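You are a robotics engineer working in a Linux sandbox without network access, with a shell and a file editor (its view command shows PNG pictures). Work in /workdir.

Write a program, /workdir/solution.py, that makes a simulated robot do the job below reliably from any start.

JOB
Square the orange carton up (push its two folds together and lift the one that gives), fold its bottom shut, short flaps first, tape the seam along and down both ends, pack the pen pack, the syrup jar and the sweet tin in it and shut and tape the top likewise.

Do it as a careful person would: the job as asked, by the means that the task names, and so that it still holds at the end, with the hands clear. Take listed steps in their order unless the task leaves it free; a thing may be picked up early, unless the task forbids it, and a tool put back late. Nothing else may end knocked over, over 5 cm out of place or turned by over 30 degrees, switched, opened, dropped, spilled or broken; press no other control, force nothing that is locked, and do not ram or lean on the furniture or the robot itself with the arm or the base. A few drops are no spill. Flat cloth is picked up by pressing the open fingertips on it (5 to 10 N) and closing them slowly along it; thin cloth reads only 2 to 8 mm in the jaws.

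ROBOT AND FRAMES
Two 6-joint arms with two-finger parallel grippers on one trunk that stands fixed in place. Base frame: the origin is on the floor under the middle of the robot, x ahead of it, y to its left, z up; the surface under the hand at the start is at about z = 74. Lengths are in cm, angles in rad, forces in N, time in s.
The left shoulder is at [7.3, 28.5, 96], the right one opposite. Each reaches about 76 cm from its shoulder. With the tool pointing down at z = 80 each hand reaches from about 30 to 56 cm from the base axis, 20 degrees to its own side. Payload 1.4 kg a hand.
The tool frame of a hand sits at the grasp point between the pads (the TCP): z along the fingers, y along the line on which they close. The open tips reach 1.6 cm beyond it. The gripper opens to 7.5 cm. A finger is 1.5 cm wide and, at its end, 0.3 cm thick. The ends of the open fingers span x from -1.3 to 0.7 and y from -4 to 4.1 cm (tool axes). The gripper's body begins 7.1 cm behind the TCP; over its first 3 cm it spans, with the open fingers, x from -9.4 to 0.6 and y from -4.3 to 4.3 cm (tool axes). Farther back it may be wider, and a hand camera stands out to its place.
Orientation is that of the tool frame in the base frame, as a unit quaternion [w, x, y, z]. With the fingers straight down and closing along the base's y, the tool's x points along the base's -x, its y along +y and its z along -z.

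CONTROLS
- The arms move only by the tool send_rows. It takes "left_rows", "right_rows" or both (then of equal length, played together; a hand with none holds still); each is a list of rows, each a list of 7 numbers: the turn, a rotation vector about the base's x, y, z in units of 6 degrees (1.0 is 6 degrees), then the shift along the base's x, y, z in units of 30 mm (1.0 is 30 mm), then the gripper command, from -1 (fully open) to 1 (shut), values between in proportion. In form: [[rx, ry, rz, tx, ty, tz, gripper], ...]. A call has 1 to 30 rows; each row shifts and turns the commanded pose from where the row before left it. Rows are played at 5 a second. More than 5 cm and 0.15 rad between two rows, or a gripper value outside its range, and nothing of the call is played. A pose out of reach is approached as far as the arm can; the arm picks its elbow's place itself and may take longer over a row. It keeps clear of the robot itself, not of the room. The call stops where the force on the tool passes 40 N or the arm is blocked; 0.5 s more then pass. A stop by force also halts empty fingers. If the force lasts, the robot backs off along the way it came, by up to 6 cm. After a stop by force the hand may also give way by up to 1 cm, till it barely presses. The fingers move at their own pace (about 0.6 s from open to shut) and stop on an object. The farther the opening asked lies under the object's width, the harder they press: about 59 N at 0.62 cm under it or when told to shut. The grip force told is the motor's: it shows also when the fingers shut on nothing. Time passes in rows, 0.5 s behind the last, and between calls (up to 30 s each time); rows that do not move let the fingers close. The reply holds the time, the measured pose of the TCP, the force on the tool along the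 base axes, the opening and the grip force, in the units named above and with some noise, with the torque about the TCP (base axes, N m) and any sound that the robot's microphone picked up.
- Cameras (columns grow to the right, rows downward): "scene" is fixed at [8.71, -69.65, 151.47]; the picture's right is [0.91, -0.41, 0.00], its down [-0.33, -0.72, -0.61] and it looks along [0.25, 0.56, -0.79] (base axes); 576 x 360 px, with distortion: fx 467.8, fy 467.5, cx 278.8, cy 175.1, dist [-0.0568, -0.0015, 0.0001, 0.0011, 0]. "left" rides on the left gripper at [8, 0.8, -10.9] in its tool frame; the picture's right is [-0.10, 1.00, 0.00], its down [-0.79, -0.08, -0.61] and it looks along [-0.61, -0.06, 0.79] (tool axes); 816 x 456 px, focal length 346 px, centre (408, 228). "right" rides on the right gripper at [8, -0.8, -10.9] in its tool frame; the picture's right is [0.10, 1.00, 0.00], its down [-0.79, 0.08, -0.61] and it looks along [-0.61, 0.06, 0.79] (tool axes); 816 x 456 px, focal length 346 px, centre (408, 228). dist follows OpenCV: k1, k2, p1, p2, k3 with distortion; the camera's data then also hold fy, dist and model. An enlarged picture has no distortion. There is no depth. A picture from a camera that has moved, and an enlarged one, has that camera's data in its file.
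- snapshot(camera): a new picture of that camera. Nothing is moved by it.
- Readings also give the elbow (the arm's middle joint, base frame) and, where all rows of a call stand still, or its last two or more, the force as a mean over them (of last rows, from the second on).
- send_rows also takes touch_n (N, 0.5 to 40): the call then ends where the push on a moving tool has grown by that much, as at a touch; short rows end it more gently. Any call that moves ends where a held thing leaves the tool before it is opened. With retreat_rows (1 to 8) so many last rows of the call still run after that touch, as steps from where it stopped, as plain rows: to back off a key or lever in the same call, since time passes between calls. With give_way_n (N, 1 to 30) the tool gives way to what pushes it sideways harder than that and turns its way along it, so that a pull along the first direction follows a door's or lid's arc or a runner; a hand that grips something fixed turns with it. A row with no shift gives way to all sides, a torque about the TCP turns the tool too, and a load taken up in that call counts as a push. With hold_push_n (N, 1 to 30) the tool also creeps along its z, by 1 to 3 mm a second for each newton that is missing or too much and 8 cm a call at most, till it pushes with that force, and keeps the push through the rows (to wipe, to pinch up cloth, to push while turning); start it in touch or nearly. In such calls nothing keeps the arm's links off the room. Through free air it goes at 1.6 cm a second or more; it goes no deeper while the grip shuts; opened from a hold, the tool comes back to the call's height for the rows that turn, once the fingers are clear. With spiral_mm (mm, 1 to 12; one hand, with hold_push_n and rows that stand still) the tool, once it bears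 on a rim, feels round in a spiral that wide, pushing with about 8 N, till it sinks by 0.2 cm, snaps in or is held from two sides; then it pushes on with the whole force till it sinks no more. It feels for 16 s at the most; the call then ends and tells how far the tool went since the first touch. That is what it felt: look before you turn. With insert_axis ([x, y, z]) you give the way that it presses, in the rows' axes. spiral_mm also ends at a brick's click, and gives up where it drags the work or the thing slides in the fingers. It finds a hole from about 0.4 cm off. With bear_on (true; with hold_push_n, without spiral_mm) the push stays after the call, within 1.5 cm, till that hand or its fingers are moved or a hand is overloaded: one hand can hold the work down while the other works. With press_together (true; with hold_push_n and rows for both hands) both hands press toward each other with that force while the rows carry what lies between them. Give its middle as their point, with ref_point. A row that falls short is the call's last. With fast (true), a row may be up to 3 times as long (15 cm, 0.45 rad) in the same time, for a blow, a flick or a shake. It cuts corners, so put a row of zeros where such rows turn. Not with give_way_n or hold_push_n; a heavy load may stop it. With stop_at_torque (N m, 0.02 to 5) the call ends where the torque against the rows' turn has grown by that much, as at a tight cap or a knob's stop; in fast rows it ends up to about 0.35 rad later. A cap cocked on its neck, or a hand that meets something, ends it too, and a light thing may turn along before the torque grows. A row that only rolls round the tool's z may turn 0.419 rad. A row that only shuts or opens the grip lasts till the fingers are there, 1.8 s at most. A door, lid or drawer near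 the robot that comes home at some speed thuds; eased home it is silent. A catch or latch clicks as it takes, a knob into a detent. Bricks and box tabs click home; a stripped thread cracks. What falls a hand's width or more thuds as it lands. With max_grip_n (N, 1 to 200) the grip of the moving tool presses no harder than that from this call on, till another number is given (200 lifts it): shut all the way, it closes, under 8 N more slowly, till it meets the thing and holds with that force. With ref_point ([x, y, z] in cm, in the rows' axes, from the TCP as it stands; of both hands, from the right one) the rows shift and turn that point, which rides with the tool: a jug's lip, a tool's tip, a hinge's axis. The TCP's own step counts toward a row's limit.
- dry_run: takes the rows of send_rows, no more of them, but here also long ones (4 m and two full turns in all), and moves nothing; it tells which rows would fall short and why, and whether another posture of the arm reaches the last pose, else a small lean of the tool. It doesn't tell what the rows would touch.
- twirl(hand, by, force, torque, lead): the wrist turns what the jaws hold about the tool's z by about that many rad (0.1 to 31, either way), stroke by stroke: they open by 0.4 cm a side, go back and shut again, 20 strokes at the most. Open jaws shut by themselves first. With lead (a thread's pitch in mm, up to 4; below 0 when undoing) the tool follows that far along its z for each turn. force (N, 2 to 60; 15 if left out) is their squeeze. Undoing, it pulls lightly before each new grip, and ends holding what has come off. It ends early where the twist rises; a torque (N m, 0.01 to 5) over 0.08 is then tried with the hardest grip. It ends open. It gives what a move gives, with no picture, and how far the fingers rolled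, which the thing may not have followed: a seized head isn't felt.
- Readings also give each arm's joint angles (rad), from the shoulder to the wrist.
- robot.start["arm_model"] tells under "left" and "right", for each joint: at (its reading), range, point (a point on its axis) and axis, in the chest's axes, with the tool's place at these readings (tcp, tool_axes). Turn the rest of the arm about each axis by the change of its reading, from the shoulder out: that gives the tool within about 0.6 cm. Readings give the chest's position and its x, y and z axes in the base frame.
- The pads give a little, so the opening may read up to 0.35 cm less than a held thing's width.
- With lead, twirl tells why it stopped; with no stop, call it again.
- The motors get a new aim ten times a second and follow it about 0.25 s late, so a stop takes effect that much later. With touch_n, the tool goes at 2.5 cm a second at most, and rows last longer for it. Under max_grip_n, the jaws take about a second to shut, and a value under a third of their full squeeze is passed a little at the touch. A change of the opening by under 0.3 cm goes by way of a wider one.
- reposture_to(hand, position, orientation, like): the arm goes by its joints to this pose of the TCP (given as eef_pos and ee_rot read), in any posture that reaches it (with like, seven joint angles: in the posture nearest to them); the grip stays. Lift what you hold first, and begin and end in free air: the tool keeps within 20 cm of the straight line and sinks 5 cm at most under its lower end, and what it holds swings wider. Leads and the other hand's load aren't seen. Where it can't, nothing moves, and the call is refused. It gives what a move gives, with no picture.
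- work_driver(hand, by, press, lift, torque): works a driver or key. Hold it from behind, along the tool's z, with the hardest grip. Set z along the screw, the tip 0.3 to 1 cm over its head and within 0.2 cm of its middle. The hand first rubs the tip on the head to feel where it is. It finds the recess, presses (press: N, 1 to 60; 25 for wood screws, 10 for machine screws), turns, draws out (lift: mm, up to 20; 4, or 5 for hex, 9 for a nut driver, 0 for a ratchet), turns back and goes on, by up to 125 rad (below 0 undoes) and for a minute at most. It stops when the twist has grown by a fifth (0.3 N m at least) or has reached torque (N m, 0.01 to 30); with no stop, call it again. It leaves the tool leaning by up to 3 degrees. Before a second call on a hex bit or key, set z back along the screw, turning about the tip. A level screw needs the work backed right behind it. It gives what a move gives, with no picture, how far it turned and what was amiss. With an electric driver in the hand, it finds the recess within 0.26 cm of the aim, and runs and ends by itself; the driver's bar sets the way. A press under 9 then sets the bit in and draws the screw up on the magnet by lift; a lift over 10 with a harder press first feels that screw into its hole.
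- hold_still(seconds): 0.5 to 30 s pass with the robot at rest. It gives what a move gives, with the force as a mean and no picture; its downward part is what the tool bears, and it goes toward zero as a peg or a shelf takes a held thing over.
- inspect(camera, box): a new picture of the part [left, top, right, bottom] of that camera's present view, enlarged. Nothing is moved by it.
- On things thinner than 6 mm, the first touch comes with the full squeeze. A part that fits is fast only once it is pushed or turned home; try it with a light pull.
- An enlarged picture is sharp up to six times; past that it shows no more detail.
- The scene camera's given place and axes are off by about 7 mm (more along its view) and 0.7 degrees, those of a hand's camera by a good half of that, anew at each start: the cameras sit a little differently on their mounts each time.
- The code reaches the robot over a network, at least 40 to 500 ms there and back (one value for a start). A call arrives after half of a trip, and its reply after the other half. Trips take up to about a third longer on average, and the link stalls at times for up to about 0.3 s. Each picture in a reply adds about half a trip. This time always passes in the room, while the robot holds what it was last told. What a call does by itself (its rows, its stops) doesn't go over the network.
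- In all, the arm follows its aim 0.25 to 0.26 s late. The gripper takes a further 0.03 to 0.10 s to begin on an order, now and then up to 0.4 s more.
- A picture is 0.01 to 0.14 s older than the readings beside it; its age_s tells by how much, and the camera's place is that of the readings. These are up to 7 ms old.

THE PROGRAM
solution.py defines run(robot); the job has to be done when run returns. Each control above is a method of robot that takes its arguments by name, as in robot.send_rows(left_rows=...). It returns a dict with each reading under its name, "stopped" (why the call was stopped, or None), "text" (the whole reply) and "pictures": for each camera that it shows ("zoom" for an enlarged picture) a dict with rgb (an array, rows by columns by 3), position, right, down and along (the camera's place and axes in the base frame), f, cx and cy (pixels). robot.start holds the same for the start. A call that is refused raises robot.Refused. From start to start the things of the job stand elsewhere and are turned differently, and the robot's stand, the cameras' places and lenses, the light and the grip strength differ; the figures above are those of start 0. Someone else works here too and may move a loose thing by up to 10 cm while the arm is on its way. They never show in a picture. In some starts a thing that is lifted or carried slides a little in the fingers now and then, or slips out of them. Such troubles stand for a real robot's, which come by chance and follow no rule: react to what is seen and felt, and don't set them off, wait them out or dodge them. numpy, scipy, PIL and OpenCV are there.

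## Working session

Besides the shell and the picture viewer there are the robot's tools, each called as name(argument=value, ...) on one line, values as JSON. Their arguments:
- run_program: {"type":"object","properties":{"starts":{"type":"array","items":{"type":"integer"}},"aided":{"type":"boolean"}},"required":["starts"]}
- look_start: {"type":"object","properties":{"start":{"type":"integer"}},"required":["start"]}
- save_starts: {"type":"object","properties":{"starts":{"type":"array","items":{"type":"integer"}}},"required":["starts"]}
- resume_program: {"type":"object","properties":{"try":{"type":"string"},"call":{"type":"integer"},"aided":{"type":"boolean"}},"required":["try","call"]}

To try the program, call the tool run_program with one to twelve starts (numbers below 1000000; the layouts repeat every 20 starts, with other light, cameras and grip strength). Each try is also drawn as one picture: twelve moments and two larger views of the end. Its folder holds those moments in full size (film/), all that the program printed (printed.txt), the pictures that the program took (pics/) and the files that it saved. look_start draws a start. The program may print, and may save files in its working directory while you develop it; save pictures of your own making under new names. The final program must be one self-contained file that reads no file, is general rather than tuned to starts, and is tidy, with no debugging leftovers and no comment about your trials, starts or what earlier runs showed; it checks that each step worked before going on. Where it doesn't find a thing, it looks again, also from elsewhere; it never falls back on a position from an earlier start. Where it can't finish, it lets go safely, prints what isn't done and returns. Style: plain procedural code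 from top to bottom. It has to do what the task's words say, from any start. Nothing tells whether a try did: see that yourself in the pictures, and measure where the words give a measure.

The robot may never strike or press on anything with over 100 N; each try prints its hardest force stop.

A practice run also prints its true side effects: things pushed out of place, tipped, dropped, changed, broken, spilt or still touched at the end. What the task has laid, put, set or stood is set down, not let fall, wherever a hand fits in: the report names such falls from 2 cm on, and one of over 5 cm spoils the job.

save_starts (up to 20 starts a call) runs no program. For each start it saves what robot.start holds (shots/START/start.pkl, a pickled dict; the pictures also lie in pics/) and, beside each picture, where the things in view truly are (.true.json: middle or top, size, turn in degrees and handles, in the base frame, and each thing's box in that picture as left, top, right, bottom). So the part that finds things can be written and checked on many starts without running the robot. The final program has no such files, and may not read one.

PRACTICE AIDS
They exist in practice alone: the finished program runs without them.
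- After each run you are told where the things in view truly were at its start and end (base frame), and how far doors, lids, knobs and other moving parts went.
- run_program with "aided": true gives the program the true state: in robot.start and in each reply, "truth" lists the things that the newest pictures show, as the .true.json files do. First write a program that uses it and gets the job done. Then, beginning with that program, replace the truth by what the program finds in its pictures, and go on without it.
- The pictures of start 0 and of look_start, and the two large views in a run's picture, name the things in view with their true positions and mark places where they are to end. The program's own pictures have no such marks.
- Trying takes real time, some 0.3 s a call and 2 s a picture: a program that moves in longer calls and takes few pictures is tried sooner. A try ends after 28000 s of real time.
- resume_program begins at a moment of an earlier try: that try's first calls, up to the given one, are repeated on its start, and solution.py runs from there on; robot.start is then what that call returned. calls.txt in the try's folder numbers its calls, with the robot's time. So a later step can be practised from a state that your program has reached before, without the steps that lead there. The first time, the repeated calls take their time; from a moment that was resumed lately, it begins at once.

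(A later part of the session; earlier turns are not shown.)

run_program(starts=[120,101,104,105,106,111,112,115,116,117,118,129], aided=false)

```text
start 120: the program ran to its end; ended at 966 s after 504 calls; force stops 0; side effects: none; picture: runs/096_start120/film.png
truly, at the start (base frame, cm): orange carton middle [31.5, -17.5, 74.2], turned -90.0 degrees; pen pack middle [38.4, 0.1, 75.1], turned -3.0 degrees; orange carton inside top [26.5, -17.5, 81.8], turned -90.0 degrees; syrup jar middle [19.3, 6.8, 75.9], turned 12.0 degrees; sweet tin middle [32.1, 18.5, 75.4], turned 17.0 degrees; orange carton left wall middle [31.5, -14.5, 74.8], turned to 2.0 degrees (shut 90.0, open 0.0); orange carton back wall middle [31.5, -32.5, 75.1], turned to 178.0 degrees (shut 90.0, open 0.0); orange carton front top flap middle [40.9, -17.5, 74.2], turned to 0.0 degrees (shut 90.0, open 0.0); orange carton left top flap middle [40.5, -14.5, 74.8], turned to 0.0 degrees (shut 90.0, open 0.0); orange carton front bottom flap middle [22.1, -17.5, 74.2], turned to 0.0 degrees (shut 90.0, open 0.0); orange carton back top flap middle [40.9, -32.5, 75.1], turned to 0.0 degrees (shut 90.0, open 0.0); orange carton left bottom flap middle [22.5, -14.5, 74.8], turned to 0.0 degrees (shut 90.0, open 0.0); orange carton right wall middle [31.5, -35.5, 74.4], turned to 2.0 degrees (shut 90.0, open 0.0); orange carton back bottom flap middle [22.1, -32.5, 75.1], turned to 0.0 degrees (shut 90.0, open 0.0); orange carton right top flap middle [40.5, -35.5, 74.4], turned to -0.0 degrees (shut 90.0, open 0.0); orange carton right bottom flap middle [22.5, -35.5, 74.4], turned to -0.0 degrees (shut 90.0, open 0.0)
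truly, at the end (base frame, cm): orange carton middle [44.4, 8.5, 79.7], turned -30.0 degrees; orange carton left top flap middle [34.9, 5.3, 84.9], turned to 90.3 degrees (shut 90.0, open 0.0); orange carton back top flap middle [39.1, -1.7, 85.3], turned to 90.1 degrees (shut 90.0, open 0.0); orange carton left wall middle [31.6, 7.1, 79.7], turned to 87.7 degrees (shut 90.0, open 0.0); orange carton front top flap middle [42.5, 5.2, 85.3], turned to 90.3 degrees (shut 90.0, open 0.0); orange carton back wall middle [37.2, -5.0, 79.7], turned to 92.3 degrees (shut 90.0, open 0.0); orange carton right top flap middle [46.7, -1.8, 84.8], turned to 91.4 degrees (shut 90.0, open 0.0); orange carton back bottom flap middle [39.1, -1.7, 74.2], turned to 90.0 degrees (shut 90.0, open 0.0); orange carton right wall middle [50.1, -3.6, 79.7], turned to 87.7 degrees (shut 90.0, open 0.0)
truly, parts that move: orange carton left wall turns from 90 (shut) to 0 (open) degrees: 2 at the start, 2 to 135 on the way, 87.7 at the end; orange carton back wall turns from 90 (shut) to 0 (open) degrees: 178 at the start, 45 to 178 on the way, 92.3 at the end; orange carton front top flap turns from 90 (shut) to 0 (open) degrees: 0 at the start, -7 to 90.3 on the way, 90.3 at the end; orange carton left top flap turns from 90 (shut) to 0 (open) degrees: 0 at the start, -1.5 to 167.7 on the way, 90.3 at the end; orange carton front bottom flap turns from 90 (shut) to 0 (open) degrees: 0 at the start, -7.4 to 90.4 on the way, 90 at the end; orange carton back top flap turns from 90 (shut) to 0 (open) degrees: 0 at the start, -2.4 to 90.4 on the way, 90.1 at the end; orange carton left bottom flap turns from 90 (shut) to 0 (open) degrees: 0 at the start, -2.4 to 172 on the way, 89.7 at the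 end; orange carton right wall turns from 90 (shut) to 0 (open) degrees: 2 at the start, 2 to 135 on the way, 87.7 at the end

start 101: the program ran to its end; ended at 905 s after 503 calls; force stops 0; side effects: none; picture: runs/096_start101/film.png
truly, at the start (base frame, cm): pen pack middle [53.8, 8.3, 75.1], turned -105.0 degrees; orange carton inside top [35.7, -14.3, 81.8], turned -101.0 degrees; syrup jar middle [54.1, 28.2, 75.9], turned 59.0 degrees; sweet tin middle [42.8, 4.9, 75.4], turned -177.0 degrees; orange carton back bottom flap middle [28.5, -28.2, 75.1], turned to 0.0 degrees (shut 90.0, open 0.0); orange carton front bottom flap middle [31.4, -13.5, 74.2], turned to 0.0 degrees (shut 90.0, open 0.0); orange carton left bottom flap middle [32.3, -10.6, 74.8], turned to 0.0 degrees (shut 90.0, open 0.0); orange carton back wall middle [37.8, -30.0, 75.1], turned to 178.0 degrees (shut 90.0, open 0.0); orange carton left wall middle [41.1, -12.3, 74.8], turned to 2.0 degrees (shut 90.0, open 0.0); orange carton right bottom flap middle [28.4, -31.3, 74.4], turned to -0.0 degrees (shut 90.0, open 0.0); orange carton right wall middle [37.2, -33.0, 74.4], turned to 2.0 degrees (shut 90.0, open 0.0); orange carton back top flap middle [47.0, -31.7, 75.1], turned to 0.0 degrees (shut 90.0, open 0.0); orange carton front top flap middle [49.8, -17.0, 74.2], turned to 0.0 degrees (shut 90.0, open 0.0); orange carton left top flap middle [50.0, -14.0, 74.8], turned to 0.0 degrees (shut 90.0, open 0.0); orange carton right top flap middle [46.0, -34.6, 74.4], turned to -0.0 degrees (shut 90.0, open 0.0); red tape gun middle [47.3, -56.0, 76.9], turned 23.0 degrees
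truly, at the end (base frame, cm): orange carton middle [44.4, 9.0, 79.7], turned -30.0 degrees; orange carton left top flap middle [34.8, 5.7, 84.8], turned to 91.6 degrees (shut 90.0, open 0.0); orange carton left wall middle [31.4, 7.5, 79.7], turned to 89.1 degrees (shut 90.0, open 0.0); orange carton back top flap middle [38.9, -1.2, 85.3], turned to 90.3 degrees (shut 90.0, open 0.0); orange carton front top flap middle [42.6, 5.7, 85.3], turned to 90.4 degrees (shut 90.0, open 0.0); orange carton back wall middle [37.0, -4.5, 79.7], turned to 90.9 degrees (shut 90.0, open 0.0); orange carton right top flap middle [46.7, -1.2, 84.8], turned to 92.3 degrees (shut 90.0, open 0.0); orange carton right wall middle [50.0, -3.0, 79.7], turned to 89.1 degrees (shut 90.0, open 0.0)
truly, parts that move: orange carton back bottom flap turns from 90 (shut) to 0 (open) degrees: 0 at the start, -0.9 to 90.4 on the way, 90 at the end; orange carton front bottom flap turns from 90 (shut) to 0 (open) degrees: 0 at the start, -7.5 to 90.4 on the way, 90 at the end; orange carton left bottom flap turns from 90 (shut) to 0 (open) degrees: 0 at the start, -1 to 172 on the way, 89.7 at the end; orange carton back wall turns from 90 (shut) to 0 (open) degrees: 178 at the start, 45 to 178 on the way, 90.9 at the end; orange carton left wall turns from 90 (shut) to 0 (open) degrees: 2 at the start, 2 to 135 on the way, 89.1 at the end; orange carton right bottom flap turns from 90 (shut) to 0 (open) degrees: -0 at the start, -0 to 172 on the way, 89.7 at the end; orange carton right wall turns from 90 (shut) to 0 (open) degrees: 2 at the start, 2 to 135 on the way, 89.1 at the end; orange carton back top flap turns from 90 (shut) to 0 (open) degrees: 0 at the start, -1 to 90.5 on the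 way, 90.3 at the end

start 104: the program ran to its end; ended at 1078 s after 510 calls; force stops 0; side effects: none; picture: runs/096_start104/film.png
truly, at the start (base frame, cm): orange carton middle [39.0, -9.2, 74.2], turned -95.0 degrees; pen pack middle [37.7, 11.9, 75.1], turned -137.0 degrees; orange carton inside top [34.1, -8.8, 81.8], turned -95.0 degrees; syrup jar middle [63.6, 18.1, 75.9], turned -62.0 degrees; sweet tin middle [55.0, 23.4, 75.4], turned 67.0 degrees; orange carton front bottom flap middle [29.7, -8.5, 74.2], turned to 0.0 degrees (shut 90.0, open 0.0); orange carton left bottom flap middle [30.3, -5.5, 74.8], turned to 0.0 degrees (shut 90.0, open 0.0); orange carton back bottom flap middle [28.4, -23.4, 75.1], turned to 0.0 degrees (shut 90.0, open 0.0); orange carton left wall middle [39.3, -6.2, 74.8], turned to 2.0 degrees (shut 90.0, open 0.0); orange carton back wall middle [37.8, -24.2, 75.1], turned to 178.0 degrees (shut 90.0, open 0.0); orange carton right bottom flap middle [28.6, -26.4, 74.4], turned to -0.0 degrees (shut 90.0, open 0.0); orange carton right wall middle [37.5, -27.2, 74.4], turned to 2.0 degrees (shut 90.0, open 0.0); orange carton left top flap middle [48.2, -7.0, 74.8], turned to 0.0 degrees (shut 90.0, open 0.0); orange carton front top flap middle [48.4, -10.0, 74.2], turned to 0.0 degrees (shut 90.0, open 0.0); orange carton back top flap middle [47.1, -25.0, 75.1], turned to 0.0 degrees (shut 90.0, open 0.0); orange carton right top flap middle [46.5, -27.9, 74.4], turned to -0.0 degrees (shut 90.0, open 0.0)
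truly, at the end (base frame, cm): orange carton middle [44.1, 8.8, 79.7], turned -29.0 degrees; orange carton left top flap middle [34.7, 5.4, 84.8], turned to 92.2 degrees (shut 90.0, open 0.0); orange carton left wall middle [31.3, 7.1, 79.7], turned to 88.0 degrees (shut 90.0, open 0.0); orange carton back top flap middle [38.9, -1.6, 85.3], turned to 90.2 degrees (shut 90.0, open 0.0); orange carton front top flap middle [42.3, 5.4, 85.3], turned to 90.2 degrees (shut 90.0, open 0.0); orange carton back wall middle [37.1, -4.9, 79.7], turned to 92.0 degrees (shut 90.0, open 0.0); orange carton right top flap middle [46.6, -1.5, 84.6], turned to 94.3 degrees (shut 90.0, open 0.0); orange carton right wall middle [49.9, -3.3, 79.7], turned to 88.0 degrees (shut 90.0, open 0.0)
truly, parts that move: orange carton front bottom flap turns from 90 (shut) to 0 (open) degrees: 0 at the start, -6.7 to 90.5 on the way, 90 at the end; orange carton left bottom flap turns from 90 (shut) to 0 (open) degrees: 0 at the start, -1.5 to 172 on the way, 89.7 at the end; orange carton back bottom flap turns from 90 (shut) to 0 (open) degrees: 0 at the start, -0.1 to 90.5 on the way, 90 at the end; orange carton left wall turns from 90 (shut) to 0 (open) degrees: 2 at the start, 2 to 135 on the way, 88 at the end; orange carton back wall turns from 90 (shut) to 0 (open) degrees: 178 at the start, 45 to 178 on the way, 92 at the end; orange carton right bottom flap turns from 90 (shut) to 0 (open) degrees: -0 at the start, -0 to 172 on the way, 89.7 at the end; orange carton right wall turns from 90 (shut) to 0 (open) degrees: 2 at the start, 2 to 135 on the way, 88 at the end; orange carton left top flap turns from 90 (shut) to 0 (open) degrees: 0 at the start, -0.8 to 172 on the way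, 92.2 at the end
Trouble while trying to pack the sweet tin: stopped in row 4 (left hand): the held thing left the tool; the commanded pose is now the measured one.

start 105: the program ran to its end; ended at 1313 s after 698 calls; force stops 0; side effects: none; picture: runs/096_start105/film.png
truly, at the start (base frame, cm): orange carton middle [48.9, -13.7, 74.2], turned -81.0 degrees; pen pack middle [61.1, 6.4, 75.1], turned -178.0 degrees; orange carton inside top [44.0, -14.5, 81.8], turned -81.0 degrees; syrup jar middle [50.7, 20.3, 75.9], turned 130.0 degrees; sweet tin middle [47.5, 2.7, 75.4], turned -25.0 degrees; orange carton left bottom flap middle [39.6, -12.2, 74.8], turned to 0.0 degrees (shut 90.0, open 0.0); orange carton front bottom flap middle [39.7, -15.2, 74.2], turned to 0.0 degrees (shut 90.0, open 0.0); orange carton left wall middle [48.5, -10.7, 74.8], turned to 2.0 degrees (shut 90.0, open 0.0); orange carton back bottom flap middle [42.1, -30.0, 75.1], turned to 0.0 degrees (shut 90.0, open 0.0); orange carton back wall middle [51.3, -28.5, 75.1], turned to 178.0 degrees (shut 90.0, open 0.0); orange carton left top flap middle [57.3, -9.3, 74.8], turned to 0.0 degrees (shut 90.0, open 0.0); orange carton front top flap middle [58.2, -12.2, 74.2], turned to 0.0 degrees (shut 90.0, open 0.0); orange carton back top flap middle [60.6, -27.0, 75.1], turned to 0.0 degrees (shut 90.0, open 0.0)
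truly, at the end (base frame, cm): orange carton middle [43.7, 8.2, 79.7], turned -26.0 degrees; orange carton left top flap middle [34.4, 4.3, 84.9], turned to 89.9 degrees (shut 90.0, open 0.0); orange carton back top flap middle [39.0, -2.4, 85.3], turned to 90.2 degrees (shut 90.0, open 0.0); orange carton left wall middle [30.9, 5.9, 79.7], turned to 88.0 degrees (shut 90.0, open 0.0); orange carton front top flap middle [42.0, 4.8, 85.3], turned to 89.8 degrees (shut 90.0, open 0.0); orange carton back wall middle [37.4, -5.8, 79.7], turned to 92.0 degrees (shut 90.0, open 0.0); orange carton right top flap middle [46.6, -1.9, 84.8], turned to 92.0 degrees (shut 90.0, open 0.0); orange carton right wall middle [50.1, -3.5, 79.7], turned to 88.0 degrees (shut 90.0, open 0.0)
truly, parts that move: orange carton left bottom flap turns from 90 (shut) to 0 (open) degrees: 0 at the start, -0.4 to 172 on the way, 89.7 at the end; orange carton front bottom flap turns from 90 (shut) to 0 (open) degrees: 0 at the start, -7.4 to 90.4 on the way, 90 at the end; orange carton left wall turns from 90 (shut) to 0 (open) degrees: 2 at the start, 2 to 135 on the way, 88 at the end; orange carton back bottom flap turns from 90 (shut) to 0 (open) degrees: 0 at the start, 0 to 90.4 on the way, 90 at the end; orange carton back wall turns from 90 (shut) to 0 (open) degrees: 178 at the start, 45 to 178 on the way, 92 at the end; orange carton left top flap turns from 90 (shut) to 0 (open) degrees: 0 at the start, -0.4 to 166.3 on the way, 89.9 at the end; orange carton front top flap turns from 90 (shut) to 0 (open) degrees: 0 at the start, -6.9 to 90.3 on the way, 89.8 at the end; orange carton back top flap turns from 90 (shut) to 0 (open) degrees: 0 at the start, -0.4 to 90.4 on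 the way, 90.2 at the end
Trouble while trying to tape the seam: stopped in row 3 (right hand): the arm was blocked; the commanded pose is now the measured one.
Trouble while trying to tape the seam: the long flaps do not lie flat.
Trouble while trying to tape the seam: the long flaps do not lie flat.
Trouble while trying to tape the seam: the long flaps do not lie flat.
Trouble while trying to tape the seam: the long flaps do not lie flat.
Trouble while trying to tape the seam: the long flaps do not lie flat.
Trouble while trying to stand the carton at the work place: row 11 (row 11: joint 6 at its end (1 is at the shoulder); short by 1.1 cm and 0.07 rad).

start 106: the program ran to its end; ended at 466 s after 261 calls; force stops 0; side effects: none; picture: runs/096_start106/film.png
truly, at the start (base frame, cm): orange carton middle [42.8, -22.3, 74.2], turned -102.0 degrees; pen pack middle [59.3, 13.6, 75.1], turned -83.0 degrees; orange carton inside top [37.9, -21.3, 81.8], turned -102.0 degrees; syrup jar middle [34.2, 9.0, 75.9], turned 12.0 degrees; sweet tin middle [57.2, -6.3, 75.4], turned -74.0 degrees; orange carton back bottom flap middle [30.4, -35.0, 75.1], turned to 0.0 degrees (shut 90.0, open 0.0); orange carton front bottom flap middle [33.6, -20.3, 74.2], turned to 0.0 degrees (shut 90.0, open 0.0); orange carton left bottom flap middle [34.6, -17.5, 74.8], turned to 0.0 degrees (shut 90.0, open 0.0); orange carton right bottom flap middle [30.1, -38.0, 74.4], turned to -0.0 degrees (shut 90.0, open 0.0); orange carton back wall middle [39.5, -37.0, 75.1], turned to 178.0 degrees (shut 90.0, open 0.0); orange carton left wall middle [43.4, -19.4, 74.8], turned to 2.0 degrees (shut 90.0, open 0.0); orange carton right wall middle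 [38.9, -39.9, 74.4], turned to 2.0 degrees (shut 90.0, open 0.0); orange carton back top flap middle [48.7, -39.0, 75.1], turned to 0.0 degrees (shut 90.0, open 0.0); orange carton front top flap middle [51.9, -24.4, 74.2], turned to 0.0 degrees (shut 90.0, open 0.0); orange carton left top flap middle [52.2, -21.3, 74.8], turned to 0.0 degrees (shut 90.0, open 0.0); orange carton right top flap middle [47.7, -41.9, 74.4], turned to -0.0 degrees (shut 90.0, open 0.0)
truly, at the end (base frame, cm): orange carton middle [45.2, 5.3, 87.1], turned 159.0 degrees; pen pack middle [41.8, 20.7, 75.1], turned -1.0 degrees; syrup jar middle [30.1, 20.5, 75.9], turned 27.0 degrees; orange carton back bottom flap middle [40.1, -5.9, 95.0], turned to 53.3 degrees (shut 90.0, open 0.0); orange carton back wall middle [39.0, -8.7, 87.1], turned to 92.6 degrees (shut 90.0, open 0.0); orange carton right bottom flap middle [35.7, 0.7, 92.4], turned to 89.5 degrees (shut 90.0, open 0.0); orange carton front bottom flap middle [44.1, 2.5, 95.0], turned to 53.3 degrees (shut 90.0, open 0.0); orange carton right wall middle [32.2, 2.2, 87.1], turned to 87.4 degrees (shut 90.0, open 0.0); orange carton left bottom flap middle [48.6, -4.0, 92.2], turned to 91.8 degrees (shut 90.0, open 0.0); orange carton back top flap middle [39.0, -8.6, 77.8], turned to 1.6 degrees (shut 90.0, open 0.0); orange carton right top flap middle [32.2, 2.2, 78.2], turned to 0.1 degrees (shut 90.0, open 0.0); orange carton left wall middle [52.1, -5.6, 87.1], turned to 87.4 degrees (shut 90.0, open 0.0); orange carton front top flap middle [45.2, 5.3, 77.8], turned to 0.5 degrees (shut 90.0, open 0.0); orange carton left top flap middle [52.1, -5.6, 78.2], turned to -0.2 degrees (shut 90.0, open 0.0)
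truly, parts that move: orange carton back bottom flap turns from 90 (shut) to 0 (open) degrees: 0 at the start, -3 to 90.4 on the way, 53.3 at the end; orange carton front bottom flap turns from 90 (shut) to 0 (open) degrees: 0 at the start, -7.5 to 90.3 on the way, 53.3 at the end; orange carton left bottom flap turns from 90 (shut) to 0 (open) degrees: 0 at the start, -1.8 to 172 on the way, 91.8 at the end; orange carton right bottom flap turns from 90 (shut) to 0 (open) degrees: -0 at the start, -0 to 172 on the way, 89.5 at the end; orange carton back wall turns from 90 (shut) to 0 (open) degrees: 178 at the start, 45 to 178 on the way, 92.6 at the end; orange carton left wall turns from 90 (shut) to 0 (open) degrees: 2 at the start, 2 to 135 on the way, 87.4 at the end; orange carton right wall turns from 90 (shut) to 0 (open) degrees: 2 at the start, 2 to 135 on the way, 87.4 at the end; orange carton back top flap turns from 90 (shut) to 0 (open) degrees: 0 at the start, 0 to 5.7 on the way, 1.6 at the end
Trouble while trying to tape the seam: stopped in row 2 (right hand): the held thing left the tool; the commanded pose is now the measured one.
Trouble while trying to move the tape gun: the right hand cannot reach that far.
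Trouble while trying to move the tape gun: the right hand cannot reach that far.
Trouble while trying to move the tape gun: the right hand cannot reach that far.
Trouble while trying to move the tape gun: the right hand cannot reach that far.
Trouble while trying to move the tape gun: the right hand cannot reach that far.
Stopped because several tries to move the tape gun failed. Not done: tape its bottom, lay the tape gun aside, tip it on end, stand it upright, pack the goods, fold its top shut, tape its top, put the tape gun back.

start 111: the program ran to its end; ended at 877 s after 492 calls; force stops 0; side effects: none; picture: runs/096_start111/film.png
truly, at the start (base frame, cm): orange carton middle [42.9, -13.0, 74.2], turned -72.0 degrees; pen pack middle [34.4, 14.6, 75.1], turned -39.0 degrees; orange carton inside top [38.2, -14.5, 81.8], turned -72.0 degrees; syrup jar middle [37.4, 3.3, 75.9], turned -159.0 degrees; sweet tin middle [56.1, 9.8, 75.4], turned -67.0 degrees; orange carton front bottom flap middle [34.0, -15.8, 74.2], turned to 0.0 degrees (shut 90.0, open 0.0); orange carton left bottom flap middle [33.5, -12.8, 74.8], turned to 0.0 degrees (shut 90.0, open 0.0); orange carton back bottom flap middle [38.6, -30.1, 75.1], turned to 0.0 degrees (shut 90.0, open 0.0); orange carton left wall middle [42.0, -10.1, 74.8], turned to 2.0 degrees (shut 90.0, open 0.0); orange carton back wall middle [47.5, -27.2, 75.1], turned to 178.0 degrees (shut 90.0, open 0.0); orange carton left top flap middle [50.6, -7.4, 74.8], turned to 0.0 degrees (shut 90.0, open 0.0); orange carton front top flap middle [51.9, -10.1, 74.2], turned to 0.0 degrees (shut 90.0, open 0.0); orange carton back top flap middle [56.4, -24.4, 75.1], turned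 to 0.0 degrees (shut 90.0, open 0.0); leaflet middle [76.5, -21.7, 87.3], turned -92.0 degrees; red tape gun middle [47.5, -54.7, 76.9], turned 11.0 degrees
truly, at the end (base frame, cm): orange carton middle [44.7, 9.9, 79.7], turned -30.0 degrees; orange carton left top flap middle [35.1, 6.6, 84.9], turned to 90.5 degrees (shut 90.0, open 0.0); orange carton left wall middle [31.7, 8.5, 79.7], turned to 88.5 degrees (shut 90.0, open 0.0); orange carton front top flap middle [42.8, 6.6, 85.3], turned to 90.3 degrees (shut 90.0, open 0.0); orange carton back top flap middle [39.2, -0.3, 85.3], turned to 90.2 degrees (shut 90.0, open 0.0); orange carton back wall middle [37.3, -3.6, 79.7], turned to 91.5 degrees (shut 90.0, open 0.0); orange carton right top flap middle [46.9, -0.4, 84.8], turned to 91.1 degrees (shut 90.0, open 0.0); orange carton back bottom flap middle [39.2, -0.3, 74.2], turned to 90.0 degrees (shut 90.0, open 0.0); orange carton right wall middle [50.2, -2.2, 79.7], turned to 88.5 degrees (shut 90.0, open 0.0)
truly, parts that move: orange carton front bottom flap turns from 90 (shut) to 0 (open) degrees: 0 at the start, -7.9 to 90.4 on the way, 90 at the end; orange carton left bottom flap turns from 90 (shut) to 0 (open) degrees: 0 at the start, -0.3 to 172 on the way, 89.7 at the end; orange carton back bottom flap turns from 90 (shut) to 0 (open) degrees: 0 at the start, 0 to 90.4 on the way, 90 at the end; orange carton left wall turns from 90 (shut) to 0 (open) degrees: 2 at the start, 2 to 135 on the way, 88.5 at the end; orange carton back wall turns from 90 (shut) to 0 (open) degrees: 178 at the start, 45 to 178 on the way, 91.5 at the end; orange carton left top flap turns from 90 (shut) to 0 (open) degrees: 0 at the start, -1.4 to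 167 on the way, 90.5 at the end; orange carton front top flap turns from 90 (shut) to 0 (open) degrees: 0 at the start, -7.6 to 90.4 on the way, 90.3 at the end; orange carton back top flap turns from 90 (shut) to 0 (open) degrees: 0 at the start, -0.8 to 90.4 on the way, 90.2 at the end

start 112: the program ran to its end; ended at 1102 s after 510 calls; force stops 0; side effects: none; picture: runs/096_start112/film.png
truly, at the start (base frame, cm): orange carton middle [38.5, -15.9, 74.2], turned -87.0 degrees; pen pack middle [54.8, 3.8, 75.1], turned 80.0 degrees; orange carton inside top [33.5, -16.2, 81.8], turned -87.0 degrees; syrup jar middle [29.9, 9.2, 75.9], turned 95.0 degrees; sweet tin middle [37.8, 4.5, 75.4], turned 136.0 degrees; orange carton back wall middle [39.2, -30.9, 75.1], turned to 178.0 degrees (shut 90.0, open 0.0); orange carton right wall middle [39.4, -33.9, 74.4], turned to 2.0 degrees (shut 90.0, open 0.0); orange carton back bottom flap middle [29.9, -31.4, 75.1], turned to 0.0 degrees (shut 90.0, open 0.0); orange carton right bottom flap middle [30.4, -34.4, 74.4], turned to -0.0 degrees (shut 90.0, open 0.0); orange carton back top flap middle [48.6, -30.4, 75.1], turned to 0.0 degrees (shut 90.0, open 0.0); orange carton right top flap middle [48.4, -33.5, 74.4], turned to -0.0 degrees (shut 90.0, open 0.0); orange carton front bottom flap middle [29.1, -16.4, 74.2], turned to 0.0 degrees (shut 90.0, open 0.0); orange carton left wall middle [38.3, -12.9, 74.8], turned to 2.0 degrees (shut 90.0, open 0.0); orange carton left bottom flap middle [29.3, -13.4, 74.8], turned to 0.0 degrees (shut 90.0, open 0.0); orange carton front top flap middle [47.8, -15.5, 74.2], turned to 0.0 degrees (shut 90.0, open 0.0); orange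 carton left top flap middle [47.3, -12.5, 74.8], turned to 0.0 degrees (shut 90.0, open 0.0)
truly, at the end (base frame, cm): orange carton middle [43.8, 8.4, 79.7], turned -26.0 degrees; orange carton left top flap middle [34.5, 4.5, 84.9], turned to 90.9 degrees (shut 90.0, open 0.0); orange carton back top flap middle [39.1, -2.2, 85.3], turned to 90.3 degrees (shut 90.0, open 0.0); orange carton left wall middle [31.0, 6.0, 79.7], turned to 88.2 degrees (shut 90.0, open 0.0); orange carton front top flap middle [42.1, 5.0, 85.3], turned to 90.3 degrees (shut 90.0, open 0.0); orange carton back wall middle [37.5, -5.6, 79.7], turned to 91.8 degrees (shut 90.0, open 0.0); orange carton right top flap middle [46.8, -1.7, 84.7], turned to 93.2 degrees (shut 90.0, open 0.0); orange carton right wall middle [50.2, -3.3, 79.7], turned to 88.2 degrees (shut 90.0, open 0.0)
truly, parts that move: orange carton back wall turns from 90 (shut) to 0 (open) degrees: 178 at the start, 45 to 178 on the way, 91.8 at the end; orange carton right wall turns from 90 (shut) to 0 (open) degrees: 2 at the start, 2 to 135 on the way, 88.2 at the end; orange carton back bottom flap turns from 90 (shut) to 0 (open) degrees: 0 at the start, 0 to 90.4 on the way, 90 at the end; orange carton right bottom flap turns from 90 (shut) to 0 (open) degrees: -0 at the start, -0 to 172 on the way, 89.7 at the end; orange carton back top flap turns from 90 (shut) to 0 (open) degrees: 0 at the start, 0 to 90.4 on the way, 90.3 at the end; orange carton right top flap turns from 90 (shut) to 0 (open) degrees: -0 at the start, -3.9 to 170.9 on the way, 93.2 at the end; orange carton front bottom flap turns from 90 (shut) to 0 (open) degrees: 0 at the start, -8.1 to 90.4 on the way, 90 at the end; orange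 carton left wall turns from 90 (shut) to 0 (open) degrees: 2 at the start, 2 to 135 on the way, 88.2 at the end

start 115: the program ran to its end; ended at 1096 s after 525 calls; force stops 0; side effects: none; picture: runs/096_start115/film.png
truly, at the start (base frame, cm): pen pack middle [51.6, -5.0, 75.1], turned -53.0 degrees; orange carton inside top [29.7, -31.8, 81.8], turned -64.0 degrees; syrup jar middle [41.9, 6.8, 75.9], turned -102.0 degrees; sweet tin middle [31.1, -4.8, 75.4], turned 78.0 degrees; orange carton back bottom flap middle [32.2, -47.2, 75.1], turned to 0.0 degrees (shut 90.0, open 0.0); orange carton back wall middle [40.7, -43.1, 75.1], turned to 178.0 degrees (shut 90.0, open 0.0); orange carton front bottom flap middle [25.7, -33.7, 74.2], turned to 0.0 degrees (shut 90.0, open 0.0); orange carton left bottom flap middle [24.8, -30.8, 74.8], turned to 0.0 degrees (shut 90.0, open 0.0); orange carton left wall middle [32.9, -26.9, 74.8], turned to 2.0 degrees (shut 90.0, open 0.0); orange carton back top flap middle [49.1, -39.1, 75.1], turned to 0.0 degrees (shut 90.0, open 0.0); orange carton front top flap middle [42.6, -25.6, 74.2], turned to 0.0 degrees (shut 90.0, open 0.0); orange carton left top flap middle [41.0, -23.0, 74.8], turned to 0.0 degrees (shut 90.0, open 0.0); red tape gun middle [36.5, -69.1, 76.9], turned 18.0 degrees; leaflet middle [70.1, -37.3, 87.3], turned -98.0 degrees
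truly, at the end (base frame, cm): orange carton middle [44.8, 9.1, 79.7], turned -30.0 degrees; orange carton left top flap middle [35.3, 5.9, 84.9], turned to 90.4 degrees (shut 90.0, open 0.0); orange carton left wall middle [31.9, 7.7, 79.7], turned to 88.3 degrees (shut 90.0, open 0.0); orange carton back top flap middle [39.4, -1.1, 85.3], turned to 90.2 degrees (shut 90.0, open 0.0); orange carton front top flap middle [42.9, 5.8, 85.3], turned to 90.3 degrees (shut 90.0, open 0.0); orange carton back wall middle [37.5, -4.4, 79.7], turned to 91.7 degrees (shut 90.0, open 0.0); orange carton right top flap middle [47.1, -1.1, 84.8], turned to 91.1 degrees (shut 90.0, open 0.0); orange carton right wall middle [50.4, -3.0, 79.7], turned to 88.3 degrees (shut 90.0, open 0.0)
truly, parts that move: orange carton back bottom flap turns from 90 (shut) to 0 (open) degrees: 0 at the start, 0 to 90.4 on the way, 90 at the end; orange carton back wall turns from 90 (shut) to 0 (open) degrees: 178 at the start, 45 to 178 on the way, 91.7 at the end; orange carton front bottom flap turns from 90 (shut) to 0 (open) degrees: 0 at the start, -7.2 to 90.4 on the way, 90 at the end; orange carton left bottom flap turns from 90 (shut) to 0 (open) degrees: 0 at the start, -0.3 to 172 on the way, 89.7 at the end; orange carton left wall turns from 90 (shut) to 0 (open) degrees: 2 at the start, 2 to 135 on the way, 88.3 at the end; orange carton back top flap turns from 90 (shut) to 0 (open) degrees: 0 at the start, -0.2 to 90.4 on the way, 90.2 at the end; orange carton front top flap turns from 90 (shut) to 0 (open) degrees: 0 at the start, -6.9 to 90.3 on the way, 90.3 at the end; orange carton left top flap turns from 90 (shut) to 0 (open) degrees: 0 at the start, -1.2 to 172 on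 the way, 90.4 at the end
Trouble while trying to tape the seam: stopped in row 17 (right hand): the held thing left the tool; the commanded pose is now the measured one.

start 116: the program ran to its end; ended at 962 s after 488 calls; force stops 0; side effects: none; picture: runs/096_start116/film.png
truly, at the start (base frame, cm): orange carton middle [34.5, -9.1, 74.2], turned -68.0 degrees; pen pack middle [52.4, 9.2, 75.1], turned -21.0 degrees; orange carton inside top [29.9, -10.9, 81.8], turned -68.0 degrees; syrup jar middle [50.7, 30.1, 75.9], turned -62.0 degrees; sweet tin middle [35.9, 9.6, 75.4], turned -127.0 degrees; orange carton left wall middle [33.4, -6.3, 74.8], turned to 2.0 degrees (shut 90.0, open 0.0); orange carton left bottom flap middle [25.0, -9.6, 74.8], turned to 0.0 degrees (shut 90.0, open 0.0); orange carton front bottom flap middle [25.7, -12.6, 74.2], turned to 0.0 degrees (shut 90.0, open 0.0); orange carton left top flap middle [41.7, -3.0, 74.8], turned to 0.0 degrees (shut 90.0, open 0.0); orange carton back wall middle [40.0, -23.0, 75.1], turned to 178.0 degrees (shut 90.0, open 0.0); orange carton front top flap middle [43.2, -5.6, 74.2], turned to 0.0 degrees (shut 90.0, open 0.0); orange carton back bottom flap middle [31.3, -26.5, 75.1], turned to 0.0 degrees (shut 90.0, open 0.0); orange carton right wall middle [41.1, -25.8, 74.4], turned to 2.0 degrees (shut 90.0, open 0.0); orange carton right bottom flap middle [32.8, -29.1, 74.4], turned to -0.0 degrees (shut 90.0, open 0.0); orange carton back top flap middle [48.7, -19.6, 75.1], turned to 0.0 degrees (shut 90.0, open 0.0); red tape gun middle [42.1, -50.2, 76.9], turned -15.0 degrees
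truly, at the end (base frame, cm): orange carton middle [44.5, 9.2, 79.7], turned -33.0 degrees; orange carton left top flap middle [34.8, 6.4, 84.9], turned to 90.7 degrees (shut 90.0, open 0.0); orange carton left wall middle [31.5, 8.4, 79.7], turned to 88.5 degrees (shut 90.0, open 0.0); orange carton back top flap middle [38.6, -0.7, 85.3], turned to 90.2 degrees (shut 90.0, open 0.0); orange carton front top flap middle [42.4, 6.0, 85.3], turned to 90.3 degrees (shut 90.0, open 0.0); orange carton back wall middle [36.5, -3.9, 79.7], turned to 91.5 degrees (shut 90.0, open 0.0); orange carton right top flap middle [46.2, -1.2, 84.8], turned to 91.1 degrees (shut 90.0, open 0.0); orange carton right wall middle [49.5, -3.2, 79.7], turned to 88.5 degrees (shut 90.0, open 0.0)
truly, parts that move: orange carton left wall turns from 90 (shut) to 0 (open) degrees: 2 at the start, 2 to 135 on the way, 88.5 at the end; orange carton left bottom flap turns from 90 (shut) to 0 (open) degrees: 0 at the start, -1 to 172 on the way, 89.7 at the end; orange carton front bottom flap turns from 90 (shut) to 0 (open) degrees: 0 at the start, -7.3 to 90.5 on the way, 90 at the end; orange carton left top flap turns from 90 (shut) to 0 (open) degrees: 0 at the start, -1.5 to 172 on the way, 90.7 at the end; orange carton back wall turns from 90 (shut) to 0 (open) degrees: 178 at the start, 45 to 178 on the way, 91.5 at the end; orange carton front top flap turns from 90 (shut) to 0 (open) degrees: 0 at the start, -7.4 to 90.3 on the way, 90.3 at the end; orange carton back bottom flap turns from 90 (shut) to 0 (open) degrees: 0 at the start, -1.3 to 90.4 on the way, 90 at the end; orange carton right wall turns from 90 (shut) to 0 (open) degrees: 2 at the start, 2 to 135 on the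 way, 88.5 at the end

start 117: the program ran to its end; ended at 910 s after 507 calls; force stops 0; side effects: none; picture: runs/096_start117/film.png
truly, at the start (base frame, cm): pen pack middle [48.7, 11.1, 75.1], turned 77.0 degrees; orange carton inside top [31.5, -22.5, 81.8], turned -90.0 degrees; syrup jar middle [56.3, -2.2, 75.9], turned 154.0 degrees; sweet tin middle [34.4, 14.1, 75.4], turned 78.0 degrees; orange carton left bottom flap middle [27.5, -19.5, 74.8], turned to 0.0 degrees (shut 90.0, open 0.0); orange carton front bottom flap middle [27.1, -22.5, 74.2], turned to 0.0 degrees (shut 90.0, open 0.0); orange carton left wall middle [36.5, -19.5, 74.8], turned to 2.0 degrees (shut 90.0, open 0.0); orange carton back bottom flap middle [27.1, -37.5, 75.1], turned to 0.0 degrees (shut 90.0, open 0.0); orange carton back wall middle [36.5, -37.5, 75.1], turned to 178.0 degrees (shut 90.0, open 0.0); orange carton left top flap middle [45.5, -19.5, 74.8], turned to 0.0 degrees (shut 90.0, open 0.0); orange carton front top flap middle [45.9, -22.5, 74.2], turned to 0.0 degrees (shut 90.0, open 0.0); orange carton back top flap middle [45.9, -37.5, 75.1], turned to 0.0 degrees (shut 90.0, open 0.0)
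truly, at the end (base frame, cm): orange carton middle [44.0, 8.8, 79.7], turned -33.0 degrees; orange carton left top flap middle [34.3, 6.0, 84.8], turned to 91.5 degrees (shut 90.0, open 0.0); orange carton left wall middle [31.1, 7.9, 79.7], turned to 87.9 degrees (shut 90.0, open 0.0); orange carton back top flap middle [38.2, -1.2, 85.3], turned to 90.2 degrees (shut 90.0, open 0.0); orange carton front top flap middle [41.9, 5.5, 85.3], turned to 90.4 degrees (shut 90.0, open 0.0); orange carton back wall middle [36.1, -4.5, 79.7], turned to 92.1 degrees (shut 90.0, open 0.0); orange carton right top flap middle [45.8, -1.7, 84.6], turned to 94.2 degrees (shut 90.0, open 0.0); orange carton right wall middle [49.1, -3.6, 79.7], turned to 87.9 degrees (shut 90.0, open 0.0)
truly, parts that move: orange carton left bottom flap turns from 90 (shut) to 0 (open) degrees: 0 at the start, 0 to 172 on the way, 89.7 at the end; orange carton front bottom flap turns from 90 (shut) to 0 (open) degrees: 0 at the start, -7.6 to 90.4 on the way, 90 at the end; orange carton left wall turns from 90 (shut) to 0 (open) degrees: 2 at the start, 2 to 135 on the way, 87.9 at the end; orange carton back bottom flap turns from 90 (shut) to 0 (open) degrees: 0 at the start, -0.2 to 90.4 on the way, 90 at the end; orange carton back wall turns from 90 (shut) to 0 (open) degrees: 178 at the start, 45 to 178 on the way, 92.1 at the end; orange carton left top flap turns from 90 (shut) to 0 (open) degrees: 0 at the start, -1.2 to 172 on the way, 91.5 at the end; orange carton front top flap turns from 90 (shut) to 0 (open) degrees: 0 at the start, -7.6 to 90.4 on the way, 90.4 at the end; orange carton back top flap turns from 90 (shut) to 0 (open) degrees: 0 at the start, -0.2 to 90.5 on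 the way, 90.2 at the end

start 118: the program ran to its end; ended at 1127 s after 608 calls; force stops 0; side effects: none; picture: runs/096_start118/film.png
truly, at the start (base frame, cm): orange carton middle [33.8, -3.1, 74.2], turned -76.0 degrees; pen pack middle [52.5, 2.1, 75.1], turned -57.0 degrees; orange carton inside top [29.0, -4.3, 81.8], turned -76.0 degrees; syrup jar middle [55.7, 31.8, 75.9], turned -92.0 degrees; sweet tin middle [44.6, 18.7, 75.4], turned 117.0 degrees; orange carton back bottom flap middle [28.4, -20.0, 75.1], turned to 0.0 degrees (shut 90.0, open 0.0); orange carton back wall middle [37.5, -17.7, 75.1], turned to 178.0 degrees (shut 90.0, open 0.0); orange carton front bottom flap middle [24.7, -5.4, 74.2], turned to 0.0 degrees (shut 90.0, open 0.0); orange carton right bottom flap middle [29.5, -22.8, 74.4], turned to -0.0 degrees (shut 90.0, open 0.0); orange carton right wall middle [38.2, -20.6, 74.4], turned to 2.0 degrees (shut 90.0, open 0.0); orange carton left bottom flap middle [24.3, -2.4, 74.8], turned to 0.0 degrees (shut 90.0, open 0.0); orange carton left wall middle [33.1, -0.2, 74.8], turned to 2.0 degrees (shut 90.0, open 0.0); orange carton back top flap middle [46.6, -15.4, 75.1], turned to 0.0 degrees (shut 90.0, open 0.0); orange carton front top flap middle [42.9, -0.8, 74.2], turned to 0.0 degrees (shut 90.0, open 0.0); orange carton left top flap middle [41.8, 2.0, 74.8], turned to 0.0 degrees (shut 90.0, open 0.0); red tape gun middle [40.1, -46.3, 76.9], turned 9.0 degrees
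truly, at the end (base frame, cm): orange carton middle [44.2, 8.8, 79.7], turned -30.0 degrees; orange carton left top flap middle [34.6, 5.6, 84.9], turned to 90.7 degrees (shut 90.0, open 0.0); orange carton left wall middle [31.2, 7.5, 79.7], turned to 88.7 degrees (shut 90.0, open 0.0); orange carton back top flap middle [38.6, -1.4, 85.3], turned to 90.2 degrees (shut 90.0, open 0.0); orange carton front top flap middle [42.3, 5.5, 85.3], turned to 90.3 degrees (shut 90.0, open 0.0); orange carton back wall middle [36.7, -4.6, 79.7], turned to 91.3 degrees (shut 90.0, open 0.0); orange carton right top flap middle [46.3, -1.5, 84.9], turned to 90.9 degrees (shut 90.0, open 0.0); orange carton right wall middle [49.7, -3.4, 79.7], turned to 88.7 degrees (shut 90.0, open 0.0); red tape gun middle [40.5, -46.6, 76.9], turned 9.0 degrees
truly, parts that move: orange carton back bottom flap turns from 90 (shut) to 0 (open) degrees: 0 at the start, -1.3 to 90.6 on the way, 90 at the end; orange carton back wall turns from 90 (shut) to 0 (open) degrees: 178 at the start, 45 to 178 on the way, 91.3 at the end; orange carton front bottom flap turns from 90 (shut) to 0 (open) degrees: 0 at the start, -8.1 to 90.5 on the way, 90 at the end; orange carton right bottom flap turns from 90 (shut) to 0 (open) degrees: -0 at the start, -0 to 172 on the way, 89.7 at the end; orange carton right wall turns from 90 (shut) to 0 (open) degrees: 2 at the start, 2 to 135 on the way, 88.7 at the end; orange carton left bottom flap turns from 90 (shut) to 0 (open) degrees: 0 at the start, -0.2 to 172 on the way, 89.7 at the end; orange carton left wall turns from 90 (shut) to 0 (open) degrees: 2 at the start, 2 to 135 on the way, 88.7 at the end; orange carton back top flap turns from 90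 (shut) to 0 (open) degrees: 0 at the start, -2.2 to 90.4 on the way, 90.2 at the end
Trouble while trying to move the tape gun: stopped in row 1 (right hand): the held thing left the tool; the commanded pose is now the measured one.
Trouble while trying to tape the seam: stopped in row 7 (right hand): the held thing left the tool; the commanded pose is now the measured one.
Trouble while trying to move the tape gun: the fingers missed the tape gun.
Trouble while trying to move the tape gun: stopped in row 5 (right hand): the held thing left the tool; the commanded pose is now the measured one.
Trouble while trying to stand the carton at the work place: the hands did not close on the carton.
Trouble while trying to tape the seam: stopped in row 18 (right hand): the held thing left the tool; the commanded pose is now the measured one.

start 129: the program ran to its end; ended at 957 s after 532 calls; force stops 0; side effects: none; picture: runs/096_start129/film.png
truly, at the start (base frame, cm): orange carton middle [46.4, -10.3, 74.2], turned -78.0 degrees; pen pack middle [53.3, 9.1, 75.1], turned -11.0 degrees; orange carton inside top [41.5, -11.3, 81.8], turned -78.0 degrees; syrup jar middle [43.1, 26.4, 75.9], turned 117.0 degrees; sweet tin middle [44.4, 18.4, 75.4], turned 14.0 degrees; orange carton left bottom flap middle [36.9, -9.2, 74.8], turned to 0.0 degrees (shut 90.0, open 0.0); orange carton front bottom flap middle [37.2, -12.2, 74.2], turned to 0.0 degrees (shut 90.0, open 0.0); orange carton back bottom flap middle [40.3, -26.9, 75.1], turned to 0.0 degrees (shut 90.0, open 0.0); orange carton left wall middle [45.7, -7.3, 74.8], turned to 2.0 degrees (shut 90.0, open 0.0); orange carton right bottom flap middle [41.3, -29.8, 74.4],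 turned to -0.0 degrees (shut 90.0, open 0.0); orange carton back wall middle [49.5, -25.0, 75.1], turned to 178.0 degrees (shut 90.0, open 0.0); orange carton right wall middle [50.1, -27.9, 74.4], turned to 2.0 degrees (shut 90.0, open 0.0); orange carton left top flap middle [54.5, -5.5, 74.8], turned to 0.0 degrees (shut 90.0, open 0.0); orange carton front top flap middle [55.5, -8.4, 74.2], turned to 0.0 degrees (shut 90.0, open 0.0); orange carton back top flap middle [58.6, -23.0, 75.1], turned to 0.0 degrees (shut 90.0, open 0.0); orange carton right top flap middle [58.9, -26.0, 74.4], turned to -0.0 degrees (shut 90.0, open 0.0)
truly, at the end (base frame, cm): orange carton middle [43.0, 10.2, 79.7], turned -29.0 degrees; orange carton left top flap middle [33.4, 6.9, 84.0], turned to 104.4 degrees (shut 90.0, open 0.0); orange carton left wall middle [30.1, 8.6, 79.7], turned to 88.1 degrees (shut 90.0, open 0.0); orange carton front top flap middle [41.1, 6.9, 85.3], turned to 90.3 degrees (shut 90.0, open 0.0); orange carton back top flap middle [37.7, -0.1, 85.3], turned to 90.3 degrees (shut 90.0, open 0.0); orange carton back wall middle [35.9, -3.4, 79.7], turned to 91.9 degrees (shut 90.0, open 0.0); orange carton right top flap middle [45.4, 0.0, 84.8], turned to 91.7 degrees (shut 90.0, open 0.0); orange carton right wall middle [48.7, -1.8, 79.7], turned to 88.1 degrees (shut 90.0, open 0.0)
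truly, parts that move: orange carton left bottom flap turns from 90 (shut) to 0 (open) degrees: 0 at the start, -1.4 to 172 on the way, 89.7 at the end; orange carton front bottom flap turns from 90 (shut) to 0 (open) degrees: 0 at the start, -7.4 to 90.4 on the way, 90 at the end; orange carton back bottom flap turns from 90 (shut) to 0 (open) degrees: 0 at the start, -1.9 to 90.4 on the way, 90 at the end; orange carton left wall turns from 90 (shut) to 0 (open) degrees: 2 at the start, 2 to 135 on the way, 88.1 at the end; orange carton right bottom flap turns from 90 (shut) to 0 (open) degrees: -0 at the start, -0 to 172 on the way, 89.7 at the end; orange carton back wall turns from 90 (shut) to 0 (open) degrees: 178 at the start, 45 to 178 on the way, 91.9 at the end; orange carton right wall turns from 90 (shut) to 0 (open) degrees: 2 at the start, 2 to 135 on the way, 88.1 at the end; orange carton left top flap turns from 90 (shut) to 0 (open) degrees: 0 at the start, -1.5 to 172 on the way, 104.4 at the end
Trouble while trying to fold the flaps: the fingers did not get down behind the near flap.
```

```bash
cd /workdir; cat dev/verify.py; ls runs/096_start106/pics | grep png | tail -22 | tr '\n' ' '; ls runs/096_start106/; tail -50 runs/096_start106/calls.txt | tr '\n' ';' | cut -c1-1500
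```

```text
import sys,glob,json,os,numpy as np
from PIL import Image,ImageDraw
sys.path.insert(0,'/workdir/dev')
def crop(f,p,size,w=230):
    c=json.load(open(f[:-4]+'.json'));R=np.array([c['right'],c['down'],c['along']]);q=R@(np.array(p)-c['position']);u,v=q[:2]/q[2]*c['f']+[c['cx'],c['cy']];h=size*c['f']/q[2]/2
    i=Image.open(f).convert('RGB').crop((int(u-h),int(v-h*.8),int(u+h),int(v+h*.8))).resize((w,int(w*.8)),Image.LANCZOS).rotate(180)
    return Image.fromarray(np.uint8(255*(np.array(i)/255)**0.7))
rows=[]
for d in [x for a in sys.argv[1:] for x in sorted(glob.glob('/workdir/runs/%s*'%a))]:
    fs=sorted(glob.glob(d+'/pics/*.png'),key=lambda f:int(os.path.basename(f).split('_')[0]));C=[json.load(open(f[:-4]+'.json')) for f in fs]
    far=[k for k,c in enumerate(C) if 'right' in os.path.basename(fs[k]) and np.linalg.norm(np.array(c['position'])-(52.6,-28.9,91.6))<6 and c['along'][1]>.8]
    bot=[k for k in far if k<len(fs)*0 or True]
    ins=[k for k,c in enumerate(C) if 'left' in os.path.basename(fs[k])]
    # last check before the packing, and last of all
    gaps=np.diff(far);b=far[int(np.argmax(gaps))] if len(far)>1 else far[0];t=far[-1]
    near=[k for k in range(b,t) if 'left' in os.path.basename(fs[k]) and np.hypot(C[k]['position'][0]-36,C[k]['position'][1]-10)<14 and 98<C[k]['position'][2]<108]
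    farv=[k for k in range(b,t) if 'right' in os.path.basename(fs[k]) and np.hypot(C[k]['position'][0]-44,C[k]['position'][1]+14)<14 and 98<C[k]['position'][2]<108]
    r=[crop(fs[b-2],(40,2,87),30),crop(fs[b],(48,-3,87),24),crop(fs[t-2],(40,2,81),30),crop(fs[t],(48,-3,81),24),crop(fs[t-1],(41,1,83),28)]
    ImageDraw.Draw(r[0]).text((2,2),os.path.basename(d)+' n=%d'%len(far),fill=(0,0,255));rows.append(r)
w,h=rows[0][0].size;W=Image.new('RGB',(w*len(rows[0]),h*len(rows)))
for j,r in enumerate(rows):
    for i,x in enumerate(r):W.paste(x,(i*w,j*h))
W.save('/workdir/v/a.png')
147_right.png 152_right.png 170_right.png 181_left.png 182_right.png 203_left.png 204_right.png 227_left.png 228_right.png 230_right.png 240_right.png 242_right.png 247_left.png 253_left.png 263_left.png 264_right.png 267_right.png 269_right.png 275_right.png 281_right.png 288_right.png 294_right.png calls.txt
film
film.png
pics
printed.txt
solution.py
212 392.7 s snapshot;213 395.7 s send_rows;214 402.4 s send_rows;215 407.4 s send_rows;216 408.7 s send_rows;217 408.8 s snapshot;218 410.3 s send_rows;219 412.0 s send_rows;220 413.2 s send_rows;221 414.2 s send_rows;222 417.5 s send_rows;223 418.8 s send_rows;224 419.6 s send_rows;225 422.3 s send_rows;226 423.1 s reposture_to;227 423.2 s snapshot;228 423.5 s snapshot;229 427.6 s send_rows;230 427.8 s snapshot;231 431.1 s send_rows;232 431.2 s snapshot;233 433.2 s send_rows;234 434.8 s send_rows;235 435.8 s send_rows;236 436.6 s send_rows;237 437.5 s send_rows;238 437.7 s snapshot;239 439.7 s send_rows;240 441.1 s send_rows;241 442.2 s send_rows;242 443.0 s send_rows;243 443.9 s send_rows;244 444.1 s snapshot;245 446.1 s send_rows;246 447.8 s send_rows;247 448.8 s send_rows;248 449.7 s send_rows;249 450.5 s send_rows;250 450.7 s snapshot;251 452.7 s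 send_rows;252 454.2 s send_rows;253 455.2 s send_rows;254 456.1 s send_rows;255 457.0 s send_rows;256 457.1 s snapshot;257 459.3 s send_rows;258 460.7 s send_rows;259 461.8 s send_rows;260 462.6 s send_rows;261 466.1 s send_rows;
```

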